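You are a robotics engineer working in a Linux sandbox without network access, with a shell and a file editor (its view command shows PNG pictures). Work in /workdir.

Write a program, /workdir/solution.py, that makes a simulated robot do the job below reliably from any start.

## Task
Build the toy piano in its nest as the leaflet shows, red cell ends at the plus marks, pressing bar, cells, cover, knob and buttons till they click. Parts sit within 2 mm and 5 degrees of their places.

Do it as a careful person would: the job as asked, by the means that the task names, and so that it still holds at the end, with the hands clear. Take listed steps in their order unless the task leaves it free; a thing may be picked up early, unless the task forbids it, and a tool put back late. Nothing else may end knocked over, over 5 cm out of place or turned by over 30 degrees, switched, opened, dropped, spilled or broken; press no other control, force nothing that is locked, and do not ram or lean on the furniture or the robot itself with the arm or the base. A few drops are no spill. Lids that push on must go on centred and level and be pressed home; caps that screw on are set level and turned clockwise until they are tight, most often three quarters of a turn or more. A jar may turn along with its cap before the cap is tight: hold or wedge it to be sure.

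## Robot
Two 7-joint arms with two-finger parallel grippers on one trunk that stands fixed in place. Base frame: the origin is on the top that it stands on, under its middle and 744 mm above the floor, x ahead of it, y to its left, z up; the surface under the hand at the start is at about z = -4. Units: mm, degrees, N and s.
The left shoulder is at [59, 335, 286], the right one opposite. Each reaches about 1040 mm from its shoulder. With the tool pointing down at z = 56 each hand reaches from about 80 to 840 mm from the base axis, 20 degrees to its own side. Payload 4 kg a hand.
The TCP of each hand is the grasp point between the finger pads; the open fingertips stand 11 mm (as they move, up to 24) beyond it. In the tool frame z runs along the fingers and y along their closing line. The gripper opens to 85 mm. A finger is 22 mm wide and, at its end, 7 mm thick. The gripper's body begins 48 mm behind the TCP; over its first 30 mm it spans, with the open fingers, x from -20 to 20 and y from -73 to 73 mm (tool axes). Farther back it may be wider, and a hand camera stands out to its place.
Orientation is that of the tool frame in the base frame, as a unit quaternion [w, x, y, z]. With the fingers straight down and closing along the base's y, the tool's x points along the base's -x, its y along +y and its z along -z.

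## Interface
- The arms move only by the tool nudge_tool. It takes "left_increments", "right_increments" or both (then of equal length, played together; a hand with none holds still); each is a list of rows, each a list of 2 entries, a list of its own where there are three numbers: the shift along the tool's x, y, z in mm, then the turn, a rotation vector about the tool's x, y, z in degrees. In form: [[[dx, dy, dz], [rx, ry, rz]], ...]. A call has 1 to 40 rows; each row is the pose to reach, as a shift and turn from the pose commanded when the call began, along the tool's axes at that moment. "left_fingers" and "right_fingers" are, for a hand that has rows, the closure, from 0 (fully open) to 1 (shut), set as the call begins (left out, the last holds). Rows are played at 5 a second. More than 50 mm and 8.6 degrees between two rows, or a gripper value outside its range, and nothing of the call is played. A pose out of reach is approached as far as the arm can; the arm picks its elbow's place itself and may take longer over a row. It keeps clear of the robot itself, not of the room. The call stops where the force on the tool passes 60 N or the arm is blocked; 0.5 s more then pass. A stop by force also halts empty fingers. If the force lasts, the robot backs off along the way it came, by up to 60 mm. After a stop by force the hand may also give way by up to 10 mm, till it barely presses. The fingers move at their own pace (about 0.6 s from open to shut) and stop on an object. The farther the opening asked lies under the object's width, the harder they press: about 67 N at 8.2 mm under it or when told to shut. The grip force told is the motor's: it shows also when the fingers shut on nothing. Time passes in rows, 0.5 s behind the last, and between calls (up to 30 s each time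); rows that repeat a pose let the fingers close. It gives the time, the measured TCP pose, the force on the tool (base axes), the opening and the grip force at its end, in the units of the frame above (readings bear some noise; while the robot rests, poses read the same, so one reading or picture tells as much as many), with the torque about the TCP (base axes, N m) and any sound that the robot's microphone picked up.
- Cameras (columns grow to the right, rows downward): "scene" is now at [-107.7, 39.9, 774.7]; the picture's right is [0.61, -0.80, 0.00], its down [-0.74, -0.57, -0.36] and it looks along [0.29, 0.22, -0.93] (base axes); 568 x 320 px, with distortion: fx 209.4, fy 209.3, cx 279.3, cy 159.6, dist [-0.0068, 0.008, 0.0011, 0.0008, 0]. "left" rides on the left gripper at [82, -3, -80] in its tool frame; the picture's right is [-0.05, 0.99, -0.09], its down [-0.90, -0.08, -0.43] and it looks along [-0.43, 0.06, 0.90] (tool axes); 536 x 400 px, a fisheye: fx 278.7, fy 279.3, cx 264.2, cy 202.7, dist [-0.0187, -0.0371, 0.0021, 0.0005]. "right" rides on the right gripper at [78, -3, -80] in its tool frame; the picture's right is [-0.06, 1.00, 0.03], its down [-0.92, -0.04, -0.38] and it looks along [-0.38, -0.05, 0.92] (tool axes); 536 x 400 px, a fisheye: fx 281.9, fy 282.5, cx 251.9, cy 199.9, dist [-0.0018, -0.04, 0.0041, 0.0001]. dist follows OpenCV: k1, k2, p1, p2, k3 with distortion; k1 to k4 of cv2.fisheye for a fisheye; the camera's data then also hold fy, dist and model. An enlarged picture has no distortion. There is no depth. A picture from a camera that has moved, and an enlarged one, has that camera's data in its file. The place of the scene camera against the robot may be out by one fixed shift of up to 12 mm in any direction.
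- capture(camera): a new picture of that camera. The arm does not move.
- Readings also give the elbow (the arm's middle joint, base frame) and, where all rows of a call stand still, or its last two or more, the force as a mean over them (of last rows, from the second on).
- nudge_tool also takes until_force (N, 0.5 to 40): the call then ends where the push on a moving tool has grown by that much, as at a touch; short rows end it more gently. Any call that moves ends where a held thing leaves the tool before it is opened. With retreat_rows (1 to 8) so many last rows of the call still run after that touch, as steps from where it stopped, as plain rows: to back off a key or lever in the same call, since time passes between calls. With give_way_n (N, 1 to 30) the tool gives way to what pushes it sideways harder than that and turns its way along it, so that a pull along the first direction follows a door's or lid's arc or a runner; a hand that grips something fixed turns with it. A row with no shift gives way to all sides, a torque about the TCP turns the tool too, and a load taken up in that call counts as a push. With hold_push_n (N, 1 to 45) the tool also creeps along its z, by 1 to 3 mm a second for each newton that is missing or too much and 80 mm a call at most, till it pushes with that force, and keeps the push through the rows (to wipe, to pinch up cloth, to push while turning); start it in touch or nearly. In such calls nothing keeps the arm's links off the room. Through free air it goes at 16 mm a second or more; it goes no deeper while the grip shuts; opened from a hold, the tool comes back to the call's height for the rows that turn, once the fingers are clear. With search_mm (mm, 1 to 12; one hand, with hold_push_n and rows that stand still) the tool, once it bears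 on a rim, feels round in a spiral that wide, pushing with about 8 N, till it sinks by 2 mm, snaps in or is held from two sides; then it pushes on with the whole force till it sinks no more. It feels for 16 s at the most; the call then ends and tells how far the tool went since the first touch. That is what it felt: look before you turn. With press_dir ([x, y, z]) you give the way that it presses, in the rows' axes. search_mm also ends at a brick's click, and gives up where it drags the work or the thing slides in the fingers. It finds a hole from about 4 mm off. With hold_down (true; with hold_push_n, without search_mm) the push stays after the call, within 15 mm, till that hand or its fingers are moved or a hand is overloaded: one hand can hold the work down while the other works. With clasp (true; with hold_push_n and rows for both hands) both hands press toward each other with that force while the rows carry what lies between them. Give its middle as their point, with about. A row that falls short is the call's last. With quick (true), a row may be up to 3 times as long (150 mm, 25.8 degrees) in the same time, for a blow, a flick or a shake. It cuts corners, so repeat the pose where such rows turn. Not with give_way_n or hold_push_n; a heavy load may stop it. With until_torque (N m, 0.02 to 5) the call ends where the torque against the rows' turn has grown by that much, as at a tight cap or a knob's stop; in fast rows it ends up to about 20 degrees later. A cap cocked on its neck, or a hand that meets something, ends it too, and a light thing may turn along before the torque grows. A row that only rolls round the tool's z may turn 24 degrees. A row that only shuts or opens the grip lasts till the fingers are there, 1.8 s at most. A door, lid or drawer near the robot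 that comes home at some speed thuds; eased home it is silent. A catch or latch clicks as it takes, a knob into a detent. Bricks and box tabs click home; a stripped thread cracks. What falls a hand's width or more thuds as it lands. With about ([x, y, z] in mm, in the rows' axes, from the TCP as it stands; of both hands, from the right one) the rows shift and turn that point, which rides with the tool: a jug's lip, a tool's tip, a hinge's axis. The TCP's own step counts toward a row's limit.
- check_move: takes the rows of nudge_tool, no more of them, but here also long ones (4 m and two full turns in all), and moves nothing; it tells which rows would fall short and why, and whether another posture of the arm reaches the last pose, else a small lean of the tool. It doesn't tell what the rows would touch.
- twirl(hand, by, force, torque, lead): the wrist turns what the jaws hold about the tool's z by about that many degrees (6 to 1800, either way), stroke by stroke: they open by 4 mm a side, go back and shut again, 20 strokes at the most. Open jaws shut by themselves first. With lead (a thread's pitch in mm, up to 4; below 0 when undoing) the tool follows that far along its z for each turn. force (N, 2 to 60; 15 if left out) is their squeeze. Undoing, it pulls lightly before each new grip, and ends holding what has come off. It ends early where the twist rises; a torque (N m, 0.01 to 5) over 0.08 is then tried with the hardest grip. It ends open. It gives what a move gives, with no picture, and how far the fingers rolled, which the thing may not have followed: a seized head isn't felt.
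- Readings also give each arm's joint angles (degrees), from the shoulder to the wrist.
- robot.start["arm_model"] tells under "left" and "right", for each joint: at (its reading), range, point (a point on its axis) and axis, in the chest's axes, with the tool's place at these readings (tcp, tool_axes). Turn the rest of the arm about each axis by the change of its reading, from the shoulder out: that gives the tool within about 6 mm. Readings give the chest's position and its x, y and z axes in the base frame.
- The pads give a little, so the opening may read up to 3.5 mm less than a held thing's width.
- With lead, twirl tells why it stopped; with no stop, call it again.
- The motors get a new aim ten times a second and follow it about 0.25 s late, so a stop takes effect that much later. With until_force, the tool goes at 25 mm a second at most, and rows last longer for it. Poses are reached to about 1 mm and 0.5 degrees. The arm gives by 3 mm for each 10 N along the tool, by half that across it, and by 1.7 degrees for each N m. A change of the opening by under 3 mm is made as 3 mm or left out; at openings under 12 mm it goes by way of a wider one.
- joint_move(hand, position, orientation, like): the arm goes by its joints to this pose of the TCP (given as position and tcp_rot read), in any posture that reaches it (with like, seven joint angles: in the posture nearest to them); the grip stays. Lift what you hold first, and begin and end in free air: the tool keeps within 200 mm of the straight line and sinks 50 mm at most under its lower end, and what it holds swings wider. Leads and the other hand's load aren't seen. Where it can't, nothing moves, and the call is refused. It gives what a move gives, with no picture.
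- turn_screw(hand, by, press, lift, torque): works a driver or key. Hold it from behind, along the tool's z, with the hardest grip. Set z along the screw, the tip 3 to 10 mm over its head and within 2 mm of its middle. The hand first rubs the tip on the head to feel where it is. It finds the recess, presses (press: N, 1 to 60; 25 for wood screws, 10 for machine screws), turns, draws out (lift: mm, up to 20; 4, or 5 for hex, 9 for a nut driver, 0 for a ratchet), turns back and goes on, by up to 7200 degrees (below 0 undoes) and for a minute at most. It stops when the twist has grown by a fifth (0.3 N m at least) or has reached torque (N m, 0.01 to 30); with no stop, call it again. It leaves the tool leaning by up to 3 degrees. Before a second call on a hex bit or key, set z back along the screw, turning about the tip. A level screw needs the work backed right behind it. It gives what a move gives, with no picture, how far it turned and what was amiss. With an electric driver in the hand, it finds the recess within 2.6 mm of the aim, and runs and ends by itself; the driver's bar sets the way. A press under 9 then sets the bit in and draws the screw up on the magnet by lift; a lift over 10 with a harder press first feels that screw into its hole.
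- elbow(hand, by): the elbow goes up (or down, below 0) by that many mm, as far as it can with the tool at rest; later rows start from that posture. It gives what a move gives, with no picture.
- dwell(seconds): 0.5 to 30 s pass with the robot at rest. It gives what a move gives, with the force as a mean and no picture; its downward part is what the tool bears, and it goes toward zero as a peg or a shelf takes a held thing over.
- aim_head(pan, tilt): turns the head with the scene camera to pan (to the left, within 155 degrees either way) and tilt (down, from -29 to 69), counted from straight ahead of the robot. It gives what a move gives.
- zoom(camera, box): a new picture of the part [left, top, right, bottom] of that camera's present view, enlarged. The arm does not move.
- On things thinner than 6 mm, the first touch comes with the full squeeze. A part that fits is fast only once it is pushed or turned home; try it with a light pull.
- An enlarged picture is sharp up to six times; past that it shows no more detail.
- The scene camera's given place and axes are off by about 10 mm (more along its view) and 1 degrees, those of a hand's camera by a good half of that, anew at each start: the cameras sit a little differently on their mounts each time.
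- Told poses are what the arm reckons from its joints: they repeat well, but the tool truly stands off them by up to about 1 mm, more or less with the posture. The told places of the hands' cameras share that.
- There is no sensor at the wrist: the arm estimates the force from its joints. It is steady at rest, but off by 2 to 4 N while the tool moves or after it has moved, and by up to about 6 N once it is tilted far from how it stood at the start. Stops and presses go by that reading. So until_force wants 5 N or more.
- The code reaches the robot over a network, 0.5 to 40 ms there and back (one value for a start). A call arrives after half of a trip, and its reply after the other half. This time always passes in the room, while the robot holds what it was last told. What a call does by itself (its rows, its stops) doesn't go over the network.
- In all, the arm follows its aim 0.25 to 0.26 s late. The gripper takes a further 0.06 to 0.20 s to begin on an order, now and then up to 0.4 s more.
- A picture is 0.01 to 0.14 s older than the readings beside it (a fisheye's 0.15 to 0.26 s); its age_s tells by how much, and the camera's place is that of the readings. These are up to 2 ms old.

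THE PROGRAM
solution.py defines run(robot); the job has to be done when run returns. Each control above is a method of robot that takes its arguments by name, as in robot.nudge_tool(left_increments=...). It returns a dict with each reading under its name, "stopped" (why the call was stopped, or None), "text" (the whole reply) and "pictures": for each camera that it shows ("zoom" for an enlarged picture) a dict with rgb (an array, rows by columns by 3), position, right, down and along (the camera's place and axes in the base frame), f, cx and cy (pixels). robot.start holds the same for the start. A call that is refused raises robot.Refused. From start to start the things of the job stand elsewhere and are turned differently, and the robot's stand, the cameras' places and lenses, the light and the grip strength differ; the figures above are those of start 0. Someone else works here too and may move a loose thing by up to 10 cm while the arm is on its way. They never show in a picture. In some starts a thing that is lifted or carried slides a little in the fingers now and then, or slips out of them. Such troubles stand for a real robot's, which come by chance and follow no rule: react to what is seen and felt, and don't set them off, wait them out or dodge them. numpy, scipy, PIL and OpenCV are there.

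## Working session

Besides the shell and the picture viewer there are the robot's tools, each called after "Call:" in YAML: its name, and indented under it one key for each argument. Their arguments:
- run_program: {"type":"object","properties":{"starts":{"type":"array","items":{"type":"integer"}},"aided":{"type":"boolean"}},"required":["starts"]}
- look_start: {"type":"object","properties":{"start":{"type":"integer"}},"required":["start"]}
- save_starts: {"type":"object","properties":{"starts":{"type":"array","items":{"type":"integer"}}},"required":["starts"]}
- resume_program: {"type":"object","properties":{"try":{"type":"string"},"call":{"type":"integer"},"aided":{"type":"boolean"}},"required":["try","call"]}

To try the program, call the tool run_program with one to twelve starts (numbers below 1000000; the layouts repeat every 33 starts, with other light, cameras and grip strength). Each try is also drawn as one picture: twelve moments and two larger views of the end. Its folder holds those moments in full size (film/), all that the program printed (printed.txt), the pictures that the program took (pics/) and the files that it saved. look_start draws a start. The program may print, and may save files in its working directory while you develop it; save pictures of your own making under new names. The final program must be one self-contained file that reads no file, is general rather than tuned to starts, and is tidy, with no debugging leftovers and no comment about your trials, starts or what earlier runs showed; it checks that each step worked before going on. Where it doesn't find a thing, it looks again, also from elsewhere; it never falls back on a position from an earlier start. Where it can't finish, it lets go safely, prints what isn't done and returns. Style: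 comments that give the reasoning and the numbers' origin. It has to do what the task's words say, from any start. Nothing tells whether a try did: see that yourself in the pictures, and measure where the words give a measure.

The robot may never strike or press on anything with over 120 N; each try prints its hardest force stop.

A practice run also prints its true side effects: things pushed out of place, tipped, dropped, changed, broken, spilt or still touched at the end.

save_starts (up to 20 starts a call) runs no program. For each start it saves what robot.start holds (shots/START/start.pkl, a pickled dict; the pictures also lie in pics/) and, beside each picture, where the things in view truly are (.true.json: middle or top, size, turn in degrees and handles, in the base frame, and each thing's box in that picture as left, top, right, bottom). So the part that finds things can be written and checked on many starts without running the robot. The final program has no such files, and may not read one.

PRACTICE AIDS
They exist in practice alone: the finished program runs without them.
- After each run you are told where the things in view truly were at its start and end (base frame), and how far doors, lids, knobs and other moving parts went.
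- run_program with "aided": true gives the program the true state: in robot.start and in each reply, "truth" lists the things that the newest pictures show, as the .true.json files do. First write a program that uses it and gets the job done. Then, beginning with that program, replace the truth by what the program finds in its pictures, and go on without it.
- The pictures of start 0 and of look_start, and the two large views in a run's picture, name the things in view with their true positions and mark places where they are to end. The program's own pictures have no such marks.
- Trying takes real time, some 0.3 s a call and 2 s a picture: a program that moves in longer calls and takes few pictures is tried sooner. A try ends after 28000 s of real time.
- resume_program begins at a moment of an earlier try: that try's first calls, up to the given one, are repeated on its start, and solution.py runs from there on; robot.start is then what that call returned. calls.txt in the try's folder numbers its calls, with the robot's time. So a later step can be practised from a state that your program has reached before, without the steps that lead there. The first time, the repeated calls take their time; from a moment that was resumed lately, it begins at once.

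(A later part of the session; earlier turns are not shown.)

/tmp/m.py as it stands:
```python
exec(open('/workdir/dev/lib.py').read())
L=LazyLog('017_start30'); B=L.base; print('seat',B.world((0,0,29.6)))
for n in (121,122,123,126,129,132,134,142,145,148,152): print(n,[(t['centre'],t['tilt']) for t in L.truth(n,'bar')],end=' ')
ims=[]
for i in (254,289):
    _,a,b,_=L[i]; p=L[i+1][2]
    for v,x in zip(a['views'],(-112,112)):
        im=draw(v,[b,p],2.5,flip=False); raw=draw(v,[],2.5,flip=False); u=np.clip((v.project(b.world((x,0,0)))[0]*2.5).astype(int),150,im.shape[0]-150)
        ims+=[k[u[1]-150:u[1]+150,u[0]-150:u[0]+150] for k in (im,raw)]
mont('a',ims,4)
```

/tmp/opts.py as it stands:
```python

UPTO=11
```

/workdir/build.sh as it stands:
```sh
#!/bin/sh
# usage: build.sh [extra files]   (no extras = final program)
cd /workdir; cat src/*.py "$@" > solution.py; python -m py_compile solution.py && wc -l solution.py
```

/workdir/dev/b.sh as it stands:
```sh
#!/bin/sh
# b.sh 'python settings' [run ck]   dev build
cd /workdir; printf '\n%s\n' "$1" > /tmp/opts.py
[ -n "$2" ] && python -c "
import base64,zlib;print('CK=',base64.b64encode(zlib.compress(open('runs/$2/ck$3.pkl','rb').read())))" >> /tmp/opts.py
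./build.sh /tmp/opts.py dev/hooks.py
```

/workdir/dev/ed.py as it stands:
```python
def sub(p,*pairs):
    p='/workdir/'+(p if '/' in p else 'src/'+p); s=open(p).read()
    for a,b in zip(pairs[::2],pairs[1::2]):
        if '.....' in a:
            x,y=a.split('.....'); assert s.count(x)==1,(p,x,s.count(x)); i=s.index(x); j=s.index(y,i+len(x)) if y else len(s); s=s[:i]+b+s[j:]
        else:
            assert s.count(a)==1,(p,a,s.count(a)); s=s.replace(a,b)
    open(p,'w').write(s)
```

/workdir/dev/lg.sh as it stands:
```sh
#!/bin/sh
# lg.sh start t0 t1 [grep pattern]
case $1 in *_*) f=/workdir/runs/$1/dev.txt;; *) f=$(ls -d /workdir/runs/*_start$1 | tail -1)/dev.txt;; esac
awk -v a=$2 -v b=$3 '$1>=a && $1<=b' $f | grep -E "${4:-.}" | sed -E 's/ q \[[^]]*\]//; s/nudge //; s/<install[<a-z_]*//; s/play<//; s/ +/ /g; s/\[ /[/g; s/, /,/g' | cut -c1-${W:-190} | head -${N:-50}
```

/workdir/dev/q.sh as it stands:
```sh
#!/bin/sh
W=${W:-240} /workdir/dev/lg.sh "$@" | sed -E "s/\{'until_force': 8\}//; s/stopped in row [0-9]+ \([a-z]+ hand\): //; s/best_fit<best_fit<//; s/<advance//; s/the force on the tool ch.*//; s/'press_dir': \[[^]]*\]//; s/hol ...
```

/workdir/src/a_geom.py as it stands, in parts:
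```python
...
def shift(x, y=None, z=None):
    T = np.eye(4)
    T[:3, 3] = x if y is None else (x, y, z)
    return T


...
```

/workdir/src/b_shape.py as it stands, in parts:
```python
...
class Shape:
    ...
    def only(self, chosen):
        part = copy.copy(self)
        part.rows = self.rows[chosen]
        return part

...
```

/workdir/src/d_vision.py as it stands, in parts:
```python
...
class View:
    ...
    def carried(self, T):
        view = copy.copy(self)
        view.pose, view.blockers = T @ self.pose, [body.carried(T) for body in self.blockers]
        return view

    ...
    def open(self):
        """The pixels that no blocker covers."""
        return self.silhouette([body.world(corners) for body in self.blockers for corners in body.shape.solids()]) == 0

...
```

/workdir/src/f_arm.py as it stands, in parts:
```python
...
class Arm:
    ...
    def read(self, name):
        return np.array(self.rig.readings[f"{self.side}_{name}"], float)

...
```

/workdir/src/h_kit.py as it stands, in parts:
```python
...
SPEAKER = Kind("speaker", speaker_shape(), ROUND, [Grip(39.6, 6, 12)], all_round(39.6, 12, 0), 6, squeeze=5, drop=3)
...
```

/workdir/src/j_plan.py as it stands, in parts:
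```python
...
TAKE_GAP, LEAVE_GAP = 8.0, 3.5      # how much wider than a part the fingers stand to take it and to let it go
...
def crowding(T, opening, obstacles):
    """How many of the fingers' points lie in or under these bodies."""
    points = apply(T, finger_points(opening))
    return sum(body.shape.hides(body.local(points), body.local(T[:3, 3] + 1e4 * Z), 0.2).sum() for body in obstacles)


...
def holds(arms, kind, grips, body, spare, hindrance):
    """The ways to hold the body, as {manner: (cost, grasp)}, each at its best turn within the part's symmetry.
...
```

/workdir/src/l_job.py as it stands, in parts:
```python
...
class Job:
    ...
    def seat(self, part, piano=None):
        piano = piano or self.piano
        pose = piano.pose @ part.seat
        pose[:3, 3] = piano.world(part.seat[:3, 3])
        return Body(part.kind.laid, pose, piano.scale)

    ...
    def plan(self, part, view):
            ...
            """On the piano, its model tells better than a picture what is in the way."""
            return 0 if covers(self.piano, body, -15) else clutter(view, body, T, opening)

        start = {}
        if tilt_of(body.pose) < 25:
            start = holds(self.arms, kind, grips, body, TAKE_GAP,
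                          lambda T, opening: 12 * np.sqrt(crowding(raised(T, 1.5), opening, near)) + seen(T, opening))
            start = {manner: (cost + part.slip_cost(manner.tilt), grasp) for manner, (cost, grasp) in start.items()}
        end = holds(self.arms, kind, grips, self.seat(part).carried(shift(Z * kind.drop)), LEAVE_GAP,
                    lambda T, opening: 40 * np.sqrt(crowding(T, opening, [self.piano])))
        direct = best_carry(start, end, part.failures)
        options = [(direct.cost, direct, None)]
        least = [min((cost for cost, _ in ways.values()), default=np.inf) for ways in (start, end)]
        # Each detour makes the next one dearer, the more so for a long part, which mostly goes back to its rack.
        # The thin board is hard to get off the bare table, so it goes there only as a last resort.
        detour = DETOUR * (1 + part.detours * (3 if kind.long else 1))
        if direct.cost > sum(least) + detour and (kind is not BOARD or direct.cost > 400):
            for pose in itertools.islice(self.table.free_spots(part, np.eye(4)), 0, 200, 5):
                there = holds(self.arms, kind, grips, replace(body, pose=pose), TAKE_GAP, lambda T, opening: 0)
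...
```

```bash
cd /workdir && python3 - <<'EOF'
exec(open('/workdir/dev/ed.py').read())
sub('l_job.py',"""        end = holds(self.arms, kind, grips, self.seat(part).carried(shift(Z * kind.drop)), LEAVE_GAP,
                    lambda T, opening: 40 * np.sqrt(crowding(T, opening, [self.piano])))
""","""        # Beside the speaker's ring, a finger's link would pass over the wall by a hair's breadth only.
        sag = shift(Z * -2.5 * (kind is SPEAKER))
        end = holds(self.arms, kind, grips, self.seat(part).carried(shift(Z * kind.drop)), LEAVE_GAP,
                    lambda T, opening: 40 * np.sqrt(crowding(sag @ T, opening, [self.piano])))
""")
EOF
grep -n -B12 -A6 "SETBACK" runs/039_start223/dev.txt | sed -E 's/ +/ /g' | cut -c1-190 | head -50
```

```text
273- 269.6 fit#147 check_seat<advance<install [39, 40] sc 0.96 n 602 d [-0.01 0.32 -0.18] [-0.33 0.06 -0.04] s 1.001
274- 269.6 TRY ck131 red key 
275- 274.1 c132 nudge r fly<park<travel 17 p [628.2, -65.5, 158.0] F [-0.6, 0.2, -2.0] o 69.9 0.0 q [13, 40, -13, 82, 0, 41, 25] 
276- 278.0 c133 nudge r fly<park<travel 17 p [486.7, -642.8, 245.8] F [0.0, 1.0, -1.2] o 69.9 0.1 q [-35, 28, 6, 82, -8, 63, 31] 
277- 281.7 c134 nudge r fly<park<travel 16 p [140.6, -783.2, 310.7] F [1.1, 1.3, 0.2] o 69.9 0.0 q [-64, 21, 24, 81, -9, 80, 34] 
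278- 284.9 c135 nudge l fly<travel<look_from 13 p [57.2, 560.9, 136.8] F [-0.5, 0.7, 2.1] o 85.3 0.0 q [-51, 18, 40, 129, -5, 50, -145] 
279- 284.9 view 41 left look_from<inspect<advance
280- 284.9 spot 41 red key 0.82[ 15 495] 0.82[ 15 495]
281- 284.9 spot 41 red key 0.82[ 15 495]
282- 284.9 fit#149 best_fit<best_fit<inspect [41] sc 0.82 n 303 d [ 0.01 0.7 -2.4 ] [-0.05 0.44 -0.02] s 1.001
283- 284.9 PLAN red key [ 14.93 494.14 -0.27] tilt 2 right Grip [ 0 -22] 8.1 270 30 53 ('ASIDE', array([540.72, 0. , -6.74]))
284- 289.9 c137 nudge l fly<park<travel 13 p [139.3, 783.7, 308.7] F [-0.7, -1.5, 0.6] o 85.3 0.0 q [-58, 23, 34, 80, -13, 81, -128] 
285: 289.9 SETBACK red key: the right hand has no free way
286- 289.9 TRY ck137 red key 
287- 292.4 c138 nudge r fly<park<travel 7 p [139.8, -783.4, 309.5] F [2.1, 0.2, 0.0] o 69.9 0.0 q [-64, 22, 24, 81, -9, 79, 34] 
288- 295.5 c139 nudge l fly<travel<look_from 13 p [55.4, 558.5, 133.9] F [0.1, -0.4, 0.7] o 85.3 0.0 q [-52, 18, 40, 130, -6, 49, -145] 
289- 295.5 view 42 left look_from<inspect<advance
290- 295.5 spot 42 red key 0.81[ 15 495] 0.81[ 15 494]
291- 295.5 spot 42 red key 0.81[ 15 495]
```

```bash
cd /workdir && grep -E "SETBACK|TRY.*(bar|cell 3)|PLAN (key bar|cell 3)|FALLEN" runs/039_start231/dev.txt runs/039_start232/dev.txt | sed -E 's/ +/ /g; s/runs.039_start//' | cut -c1-190 | head -50
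```

```text
231/dev.txt: 300.6 SETBACK red key: it does not lie as it was seen
231/dev.txt: 840.3 TRY ck434 key bar 
231/dev.txt: 845.1 PLAN key bar [504.45 277.59 13.47] tilt 7 right Grip [28 0] 14 0 0 40 
231/dev.txt: 929.5 SETBACK key bar: it does not click
231/dev.txt: 929.5 TRY ck486 key bar astray
231/dev.txt: 947.1 FALLEN #681 key bar [144, 143, 142] sc 0.84 n 1176 [294.84 266.96 42.47] up [-0.03 0.13 0.99] cpu 9 [([294.0, 267.0, 42.0], 2)]
231/dev.txt: 947.1 PLAN key bar [294.84 266.96 42.47] tilt 7 right Grip [28 0] 14 0 13 16 
231/dev.txt:1167.4 TRY ck619 cell 3 
231/dev.txt:1170.1 PLAN cell 3 [415.15 115.42 8.42] tilt 1 right Grip [0 0] 14.3 0 0 67 
232/dev.txt: 218.0 SETBACK dome strip: it slipped out of the fingers
232/dev.txt: 232.0 FALLEN #212 dome strip [34, 33, 32] sc 0.47 n 2216 [413.42 -21.47 20.85] up [-0.1 0.11 0.99] cpu 18 [([413.0, -22.0, 22.0], 11)]
232/dev.txt: 711.8 TRY ck390 key bar 
232/dev.txt: 758.2 PLAN key bar [520.58 -41.73 14.34] tilt 7 left Grip [28 0] 14 0 0 24 
232/dev.txt: 952.8 TRY ck523 cell 3 
232/dev.txt: 956.5 PLAN cell 3 [ 385.34 -215.5 4.33] tilt 0 right Grip [0 0] 14.3 0 20 114 
232/dev.txt: 965.5 SETBACK cell 3: the fingers met something beside it
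232/dev.txt: 968.4 TRY ck532 cell 3 
232/dev.txt: 987.8 PLAN cell 3 [ 384.77 -215.24 3.76] tilt 1 left Grip [0 0] 50.4 90 0 95 ('ASIDE', array([460.6 , 0. , 4.43]))
232/dev.txt:1001.0 SETBACK cell 3: the fingers met something beside it
232/dev.txt:1003.5 TRY ck545 cell 3 
232/dev.txt:1008.1 PLAN cell 3 [ 386.11 -215.44 4.21] tilt 0 left Grip [-20 0] 14.3 0 0 110 ('ASIDE', array([460.6 , 0. , 4.43]))
232/dev.txt:1019.1 SETBACK cell 3: the fingers met something beside it
232/dev.txt:1022.0 TRY ck554 cell 3 
232/dev.txt:1039.3 PLAN cell 3 [ 385.32 -215.51 4.21] tilt 0 right Grip [-20 0] 14.3 180 13 193 ('ASIDE', array([460.6 , 0. , 4.43]))
232/dev.txt:1059.5 SETBACK cell 3: it slipped out of the fingers
232/dev.txt:1062.2 TRY ck570 cell 3 astray
232/dev.txt:1084.0 FALLEN #683 cell 3 [170, 169, 168] sc 0.83 n 631 [ 391.96 -224.43 0.49] up [ 0. -0. 1.] cpu 2 [([392.0, -225.0, 4.0], 134)]
232/dev.txt:1084.0 PLAN cell 3 [ 391.96 -224.43 0.49] tilt 0 right Grip [0 0] 14.3 0 0 54 
232/dev.txt:1104.8 SETBACK cell 3: the fingers met something beside it
232/dev.txt:1107.3 TRY ck589 cell 3 astray
232/dev.txt:1128.9 FALLEN #699 cell 3 [174, 173, 172] sc 0.82 n 577 [ 392. -224.76 2.86] up [ 0. -0. 1.] cpu 3 [([391.0, -225.0, 4.0], 141)]
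232/dev.txt:1128.9 PLAN cell 3 [ 392. -224.76 2.86] tilt 0 right Pinch [0 0 0] 50.4 90 0 22 
232/dev.txt:1167.2 TRY ck614 cell 3 astray
232/dev.txt:1192.2 FALLEN #715 cell 3 [178, 177, 176] sc 0.98 n 581 [460.23 -0.93 9.46] up [0. 0. 1.] cpu 2 [([461.0, -1.0, 10.0], 141)]
232/dev.txt:1192.2 PLAN cell 3 [460.23 -0.93 9.46] tilt 0 left Grip [0 0] 14.3 0 0 22 
232/dev.txt:1357.9 SETBACK red button: it slipped out of the fingers
232/dev.txt:1394.9 FALLEN #775 red button [202, 201, 200] sc 0.00 n 41 [ 388.03 -178.4 4.89] up [-0.06 0.7 -0.71] cpu 4 []
232/dev.txt:1394.9 SETBACK red button: it is not where it was thought to be
232/dev.txt:1438.5 FALLEN #788 red button [206, 205, 204] sc 0.77 n 413 [ 490.88 -176.3 3.49] up [ 0. 0.01 -1. ] cpu 7 []
232/dev.txt:1531.4 FALLEN #804 red button [210, 209, 208] sc 0.91 n 547 [459.62 -0.91 11.23] up [0. 0.01 1. ] cpu 7 []
```

```bash
cd /workdir && awk '$1>952 && $1<1130' runs/039_start232/dev.txt | grep " view " | sed -E 's/ +/ /g' | cut -c1-80; cat dev/m.py | head -30
```

```text
 956.5 view 160 right look_from<inspect<advance
 962.0 view 161 right take<advance<install
 987.8 view 162 left look_from<inspect<advance
 997.4 view 163 left take<advance<install
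1008.1 view 164 left look_from<inspect<advance
1015.7 view 165 left take<advance<install
1039.3 view 166 right look_from<inspect<advance
1051.8 view 167 right take<advance<install
1067.4 view 168 right look_from<examine<advance
1078.8 view 169 right look_from<examine<advance
1084.0 view 170 right look_from<examine<advance
1101.5 view 171 right take<advance<install
1114.7 view 172 right look_from<examine<advance
1126.0 view 173 right look_from<examine<advance
1128.9 view 174 right look_from<examine<advance
# m.py cols scale run:item ...  (item vN or fN[.k])
exec(open('/workdir/dev/lib.py').read())
cols,sc=int(sys.argv[1]),float(sys.argv[2]); ims=[]; cur=None
for a in sys.argv[3:]:
    if ':' in a: r,a=a.split(':'); r=r if '_' in r else int(r)
    if r!=cur: L=None; L=LazyLog(r); cur=r
    if a[0]=='v': ims.append(draw(L.view(int(a[1:])),[],sc,text='%s %s'%(r,a)))
    else:
        i,_,k=a[1:].partition('.'); e=L[int(i)]; ims.append(draw(e[1]['views'][int(k or 0)],[e[2]],sc,e[1].get('others',()),text='%s %s'%(r,a)))
mont('a',ims,cols)
```

```bash
cd /workdir && python3 dev/m.py 3 0.7 039_start232:v160 v161 v163 v167 v170 v171
```

```text
(no output)
```

View /workdir/v/a.png

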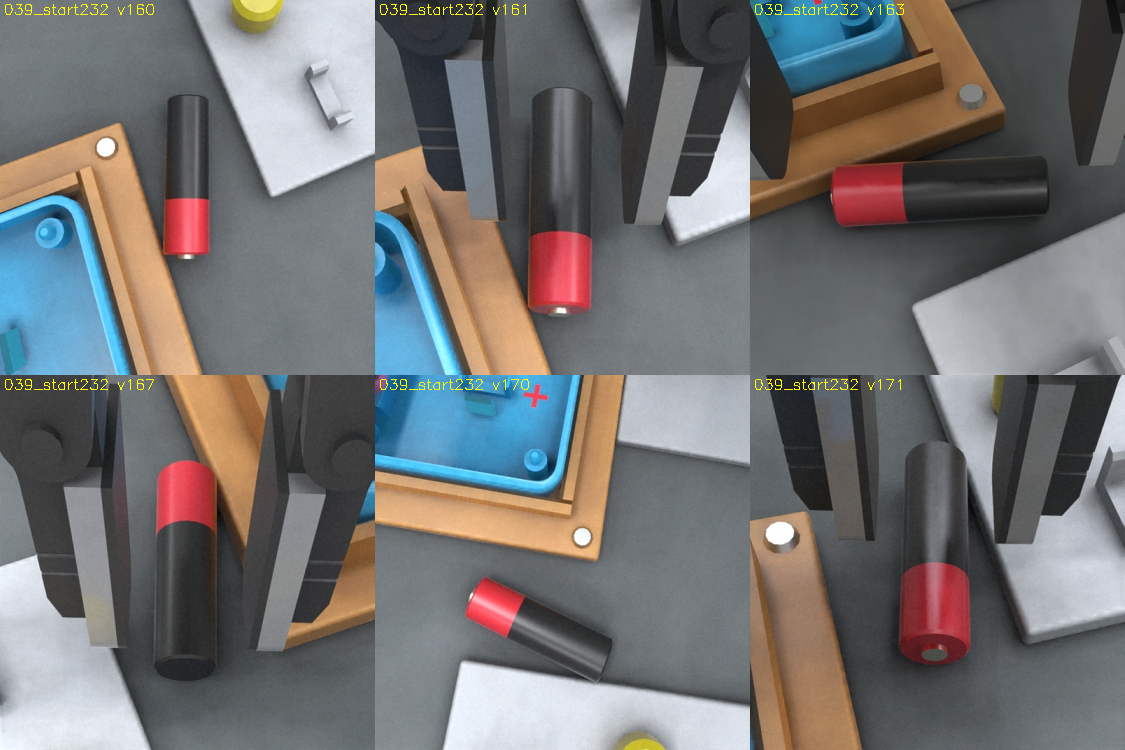

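```bash
cd /workdir && W=175 dev/q.sh 039_start231 880 930 | sed -E 's/ +/ /g' | tail -42
```

```text
 884.1 fit#393 measure [131,132,133] sc 0.51 n 31 d [-0.16 -0.1 0. ] [0. 0. 0.] s 1.024
 884.1 fit#394 measure [131,132,133] sc 0.37 n 31 d [-0.42 0.03 0. ] [0. 0. 0.] s 1.024
 884.1 fit#395 measure [131,132,133] sc 0.54 n 31 d [0.56 -0.06 0. ] [0. 0. 0.] s 1.024
 884.1 fit#396 measure [131,132,133] sc 0.61 n 31 d [0.38 -0. 0. ] [0. 0. 0.] s 1.024
 884.1 fit#397 measure [131,132,133] sc 0.55 n 31 d [0.16 -0.04 0. ] [0. 0. 0.] s 1.024
 884.1 fit#398 measure [131,132,133] sc 0.43 n 31 d [0.04 0.01 0. ] [0. 0. 0.] s 1.024
 884.1 fit#399 measure [131,132,133] sc 0.51 n 31 d [-0.21 -0.08 -0. ] [0. 0. 0.] s 1.024
 884.1 fit#400 measure [131,132,133] sc 0.59 n 31 d [0.05 0.01 0. ] [0. 0. 0.] s 1.024
 884.1 fit#401 measure [131,132,133] sc 0.91 n 31 d [-0. 0.01 0. ] [0. 0. 0.] s 1.024
 884.1 fit#402 measure [131,132,133] sc 0.61 n 31 d [-0.23 -0.03 0. ] [0. 0. 0.] s 1.024
 884.1 fit#403 measure [131,132,133] sc 0.34 n 31 d [-0.01 0.07 0. ] [0. 0. 0.] s 1.024
 884.1 fit#404 measure [131,132,133] sc 0.29 n 31 d [0.43 -0.03 0. ] [0. 0. 0.] s 1.024
 884.1 fit#405 measure [131,132,133] sc 0.23 n 31 d [-0.17 -0.04 0. ] [0. 0. 0.] s 1.024
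 884.1 fit#406 measure [131,132,133] sc 0.22 n 31 d [-0.26 -0.02 0. ] [0. 0. 0.] s 1.024
 884.1 fit#407 measure [131,132,133] sc 0.14 n 31 d [-0.19 -0.01 0. ] [0. 0. 0.] s 1.024
 884.1 fit#408 measure [131,132,133] sc 0.10 n 31 d [-0.19 -0. 0. ] [0. 0. 0.] s 1.024
 884.1 fit#409 measure [131,132,133] sc 0.16 n 31 d [-0.35 -0.02 0. ] [0. 0. 0.] s 1.024
 884.1 fit#410 measure [131,132,133] sc 0.12 n 31 d [-0.42 0. 0. ] [0. 0. 0.] s 1.024
 884.1 fit#411 measure [131,132,133] sc 0.04 n 31 d [0.01 0. 0. ] [0. 0. 0.] s 1.024
 884.1 fit#412 measure [131,132,133] sc 0.88 n 453 d [-0.03 -0.01 -0.16] [0.03 -0.04 0. ] s 1.024
 884.1 fit#413 measure<insert [131,132,133] sc 0.85 n 2773 d [0.03 1.11 0.39] [0.01 -0.14 -0.13] s 1.024
 886.4 c453 r move<feel<insert 5 p [290.8,296.4,73.5] F [2.0,-1.4,1.4] o 14.9 65.0 
 886.4 view 134 right look_over<measure<insert
 886.4 view 135 right look_over<measure<insert
 886.4 view 136 right measure<insert
 886.4 fit#417 measure [134,135,136] sc 0.88 n 457 d [0.08 0.01 1.1 ] [-0.04 -1.04 0.07] s 1.024
 886.4 fit#418 measure [134,135,136] sc 0.42 n 31 d [0.27 0.03 -0. ] [0. 0. 0.] s 1.024
 886.4 fit#419 measure [134,135,136] sc 0.37 n 31 d [0.49 -0. 0. ] [0. 0. 0.] s 1.024
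 886.4 fit#420 measure [134,135,136] sc 0.42 n 31 d [-0.29 0.15 0. ] [0. 0. 0.] s 1.024
 886.4 fit#421 measure [134,135,136] sc 0.64 n 31 d [-0.24 -0. -0. ] [0. 0. 0.] s 1.024
 886.4 fit#422 measure [134,135,136] sc 0.60 n 31 d [0.23 -0.07 0. ] [0. 0. 0.] s 1.024
 886.4 fit#423 measure [134,135,136] sc 0.55 n 31 d [0.26 0.07 0. ] [0. 0. 0.] s 1.024
 886.4 fit#424 measure [134,135,136] sc 0.59 n 31 d [-0.66 0.12 0. ] [0. 0. 0.] s 1.024
 886.4 fit#425 measure [134,135,136] sc 0.44 n 31 d [-0.25 -0.03 0. ] [0. 0. 0.] s 1.024
 886.4 fit#426 measure [134,135,136] sc 0.69 n 31 d [-0.03 -0.13 0. ] [0. 0. 0.] s 1.024
 886.4 fit#427 measure [134,135,136] sc 0.56 n 31 d [0.37 -0.07 -0. ] [0. 0. 0.] s 1.024
 886.4 fit#428 measure [134,135,136] sc 0.89 n 31 d [-0. 0.04 0. ] [0. 0. 0.] s 1.024
 886.4 fit#429 measure [134,135,136] sc 0.90 n 31 d [-0.65 0.04 0. ] [0. 0. 0.] s 1.024
 886.4 fit#430 measure [134,135,136] sc 0.35 n 31 d [-0.03 -0.06 0. ] [0. 0. 0.] s 1.024
 886.4 fit#431 measure [134,135,136] sc 0.25 n 31 d [0.25 -0.12 0. ] [0. 0. 0.] s 1.024
 886.4 fit#432 measure [134,135,136] sc 0.32 n 31 d [-0.04 0.05 0. ] [0. 0. 0.] s 1.024
 886.4 fit#433 measure [134,135,136] sc 0.24 n 31 d [-0.11 0.02 0. ] [0. 0. 0.] s 1.024
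```

```bash
cd /workdir && awk '$1>886 && $1<1030' runs/039_start231/dev.txt | grep -vE " n 31 | view |fly<" | sed -E "s/ +/ /g; s/q \[[^]]*\]//; s/\{'until_force': 8\}//; s/'press_dir': \[[^]]*\]//; s/best_fit<//g" | cut -c1-170 | head -70
```

```text
 886.4 c453 nudge r move<feel<insert 5  p [290.8, 296.4, 73.5] F [2.0, -1.4, 1.4] o 14.9 65.0  
 886.4 fit#417 measure [134, 135, 136] sc 0.88 n 457 d [0.08 0.01 1.1 ] [-0.04 -1.04 0.07] s 1.024
 886.4 fit#439 measure [134, 135, 136] sc 0.89 n 460 d [-0.33 -0.02 0.25] [-0.02 -0.06 0.01] s 1.024
 886.4 fit#440 measure<insert<advance [134, 135, 136] sc 0.85 n 2574 d [0.16 0.84 0.25] [ 0.18 -0.17 -0.12] s 1.024
 888.2 c457 nudge r move<insert<advance 3 p [289.8, 295.9, 70.8] F [3.1, 1.1, -0.8] o 14.9 64.2  
 890.1 c458 nudge r move<feel<insert 8  p [290.4, 296.1, 67.1] F [2.8, 1.4, 0.5] o 14.9 64.7  STOP stopped in row 7 (right hand): the force on the tool changed by as much
 891.4 c459 nudge r move<feel<insert 4  p [290.5, 296.1, 71.5] F [2.3, -0.4, -1.3] o 14.9 64.6  
 892.5 c460 nudge r move<feel<insert 3  p [290.4, 296.1, 72.5] F [2.4, -1.2, -0.8] o 14.9 64.7  
 892.5 fit#444 measure [137, 138, 139] sc 0.89 n 472 d [-0.4 -0.01 -1.26] [ 0.11 -1.19 0.07] s 1.024
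 892.5 fit#445 measure [137, 138, 139] sc 0.38 n 23 d [-0.14 -0.11 0. ] [0. 0. 0.] s 1.024
 892.5 fit#466 measure [137, 138, 139] sc 0.89 n 477 d [-0.1 -0.16 -0.32] [-0.03 -0.18 0.01] s 1.024
 892.5 fit#467 measure<insert<advance [137, 138, 139] sc 0.86 n 2613 d [0.19 0.9 0.35] [ 0.15 -0.14 -0.1 ] s 1.024
 894.3 c464 nudge r move<insert<advance 3 p [290.1, 295.4, 72.7] F [1.8, -2.0, -1.6] o 14.9 64.8  
 896.1 c465 nudge r move<feel<insert 8  p [289.9, 295.3, 67.4] F [1.6, -0.8, 2.4] o 14.9 64.2  STOP stopped in row 6 (right hand): the force on the tool changed by as muc
 897.8 c466 nudge r press<press_till_click<insert 6 {'hold_push_n': 15, } p [290.7, 295.8, 66.0] F [1.6, -3.6, 15.4] o 14.5 63.5  
 899.5 c467 nudge r press<press_till_click<insert 6 {'hold_push_n': 25, } p [290.7, 295.6, 65.9] F [1.7, -5.0, 24.8] o 14.5 64.2  
 901.2 c468 nudge r press<press_till_click<insert 6 {'hold_push_n': 35, } p [290.8, 295.5, 65.8] F [1.8, -6.3, 34.9] o 14.5 63.6  
 903.0 c469 nudge r press<press_till_click<insert 6 {'hold_push_n': 45, } p [291.0, 295.5, 65.5] F [0.8, -11.4, 46.5] o 14.5 63.3  
 904.7 c470 nudge r press<press_till_click<insert 6 {'hold_push_n': 8, } p [291.2, 295.6, 65.7] F [3.1, -1.7, 6.3] o 14.5 63.2  
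 906.4 c471 nudge r grip<release<insert 3 p [291.3, 295.5, 65.7] F [1.8, 0.2, 1.5] o 18.2 0.1  
 907.9 c472 nudge r release<insert<advance 4 p [290.3, 295.9, 86.5] F [3.3, -0.2, 0.4] o 18.2 0.2  
 909.0 c473 nudge r move<check_seat<advance 3 p [290.3, 295.8, 86.2] F [3.3, -0.2, 0.5] o 18.2 0.5  
 910.5 c474 nudge r grip<check_seat<advance 3 p [290.3, 295.8, 86.2] F [3.3, -0.2, 0.5] o 70.3 0.0  
 910.5 fit#470 check_seat<advance<install [140, 141] sc 0.82 n 2440 d [-0.1 0.75 0.6 ] [ 0.01 -0.04 -0.1 ] s 1.024
 910.5 fit#471 check_seat [140, 141] sc 0.94 n 409 d [-0.32 1.03 3.56] [-0.57 1.36 -0.26] s 1.024
 910.5 fit#472 check_seat [140, 141] sc 0.21 n 54 d [-0.19 -0.11 0. ] [0. 0. 0.] s 1.024
 910.5 fit#473 check_seat [140, 141] sc 0.22 n 54 d [-0. -0.07 0. ] [0. 0. 0.] s 1.024
 910.5 fit#474 check_seat [140, 141] sc 0.27 n 62 d [0.17 0.02 0. ] [0. 0. 0.] s 1.024
 910.5 fit#475 check_seat [140, 141] sc 0.34 n 62 d [-0.39 0.03 -0. ] [0. 0. 0.] s 1.024
 910.5 fit#476 check_seat [140, 141] sc 0.27 n 62 d [-0.06 0.04 0. ] [0. 0. 0.] s 1.024
 910.5 fit#477 check_seat [140, 141] sc 0.38 n 62 d [-0.02 -0.11 -0. ] [0. 0. 0.] s 1.024
 910.5 fit#478 check_seat [140, 141] sc 0.39 n 62 d [ 0.08 -0.02 -0. ] [0. 0. 0.] s 1.024
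 910.5 fit#479 check_seat [140, 141] sc 0.35 n 62 d [-0.09 0.02 0. ] [0. 0. 0.] s 1.024
 910.5 fit#480 check_seat [140, 141] sc 0.38 n 62 d [0.09 0.09 0. ] [0. 0. 0.] s 1.024
 910.5 fit#481 check_seat [140, 141] sc 0.97 n 62 d [ 0.97 -0.04 0. ] [0. 0. 0.] s 1.024
 910.5 fit#482 check_seat [140, 141] sc 0.97 n 62 d [ 0. -0.05 0. ] [0. 0. 0.] s 1.024
 910.5 fit#483 check_seat [140, 141] sc 0.97 n 62 d [-0.97 -0.06 0. ] [0. 0. 0.] s 1.024
 910.5 fit#484 check_seat [140, 141] sc 0.89 n 62 d [-1.78 -0.03 0. ] [0. 0. 0.] s 1.024
 910.5 fit#485 check_seat [140, 141] sc 0.28 n 62 d [0.25 0.04 0. ] [0. 0. 0.] s 1.024
 910.5 fit#486 check_seat [140, 141] sc 0.33 n 61 d [-0.16 -0.04 0. ] [0. 0. 0.] s 1.024
 910.5 fit#487 check_seat [140, 141] sc 0.33 n 57 d [-0.36 -0.07 0. ] [0. 0. 0.] s 1.024
 910.5 fit#488 check_seat [140, 141] sc 0.17 n 54 d [ 0.19 -0.01 0. ] [0. 0. 0.] s 1.024
 910.5 fit#489 check_seat [140, 141] sc 0.28 n 54 d [ 0.26 -0.09 -0. ] [0. 0. 0.] s 1.024
 910.5 fit#490 check_seat [140, 141] sc 0.26 n 51 d [-0.43 -0.06 0. ] [0. 0. 0.] s 1.024
 910.5 fit#491 check_seat [140, 141] sc 0.20 n 47 d [-0.38 -0.01 0. ] [0. 0. 0.] s 1.024
 910.5 fit#492 check_seat [140, 141] sc 0.17 n 41 d [-0.01 -0.09 -0. ] [0. 0. 0.] s 1.024
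 910.5 fit#493 check_seat [140, 141] sc 0.94 n 410 d [0.1 0.03 0.82] [-0.31 0.41 -0.02] s 1.024
 915.0 c478 nudge r move<feel<press_home 3  p [294.6, 267.3, 78.7] F [2.6, -0.2, 0.2] o 0.0 74.0  
 917.3 c479 nudge r move<feel<press_home 9  p [294.8, 268.1, 70.1] F [3.2, -2.1, 5.3] o 0.0 82.4  
 919.0 c480 nudge r press<press_till_click<press_home 6 {'hold_push_n': 15, } p [295.3, 268.2, 69.8] F [0.2, -5.7, 15.1] o 0.0 82.6  
 920.8 c481 nudge r press<press_till_click<press_home 6 {'hold_push_n': 25, } p [295.2, 268.1, 69.7] F [0.1, -9.6, 26.0] o 0.0 82.6  
 922.5 c482 nudge r press<press_till_click<press_home 6 {'hold_push_n': 35, } p [295.0, 267.9, 69.6] F [0.9, -8.1, 34.6] o 0.0 82.5  
 924.2 c483 nudge r press<press_till_click<press_home 6 {'hold_push_n': 45, } p [294.9, 267.9, 69.7] F [-0.6, -12.8, 45.1] o 0.0 82.6  
 926.1 c484 nudge r move<press_till_click<press_home 7 p [294.9, 267.9, 69.7] F [-1.1, -14.2, 48.0] o 0.0 82.8  
 927.8 c485 nudge r press<press_till_click<press_home 6 {'hold_push_n': 8, } p [295.2, 268.3, 70.2] F [1.6, -2.8, 8.6] o 0.0 73.9  
 929.5 c486 nudge r move<press_home<advance 6 p [295.5, 267.6, 89.8] F [0.8, -1.1, -0.5] o 0.0 73.2  
 929.5 SETBACK key bar: it does not click
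 929.5 TRY ck486 key bar astray
 943.4 c491 elbow r travel<look_from<examine 0 p [293.0, 264.1, 223.7] F [2.2, -1.2, 0.6] o 85.1 0.2  {'right hand out of reach, approached as far as the arm can': 'row 1
 947.1 fit#497 refined [144, 143, 142] sc 0.90 n 1176 d [-0.03 -0.1 -0.03] [-1.23 -0.02 0.01] s 1.024
 947.1 fit#498 refined [144, 143, 142] sc 0.22 n 186 d [-0.6 -0.07 0. ] [0. 0. 0.] s 1.024
 947.1 fit#499 refined [144, 143, 142] sc 0.23 n 186 d [ 1.09 -0.06 0. ] [0. 0. 0.] s 1.024
 947.1 fit#500 refined [144, 143, 142] sc 0.25 n 186 d [ 0.3 -0.13 -0. ] [0. 0. 0.] s 1.024
 947.1 fit#501 refined [144, 143, 142] sc 0.28 n 186 d [-0.28 -0.11 0. ] [0. 0. 0.] s 1.024
 947.1 fit#502 refined [144, 143, 142] sc 0.23 n 186 d [-0.31 -0.05 0. ] [0. 0. 0.] s 1.024
 947.1 fit#503 refined [144, 143, 142] sc 0.40 n 186 d [ 0.87 -0.13 -0. ] [0. 0. 0.] s 1.024
 947.1 fit#504 refined [144, 143, 142] sc 0.41 n 186 d [ 0.15 -0.12 -0. ] [0. 0. 0.] s 1.024
 947.1 fit#505 refined [144, 143, 142] sc 0.41 n 186 d [-0.57 -0.12 0. ] [0. 0. 0.] s 1.024
 947.1 fit#506 refined [144, 143, 142] sc 0.36 n 186 d [-0.28 0.03 0. ] [0. 0. 0.] s 1.024
 947.1 fit#507 refined [144, 143, 142] sc 0.96 n 186 d [ 0.97 0.32 -0. ] [0. 0. 0.] s 1.024
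```

```bash
cd /workdir && dev/b.sh '' && python3 -c "import ast;ast.parse(open('solution.py').read())" && df -h /workdir | tail -1 && du -sh runs
```

```text
2814 solution.py
/dev/vda        252G   25G   57G  31% /
23G	runs
```

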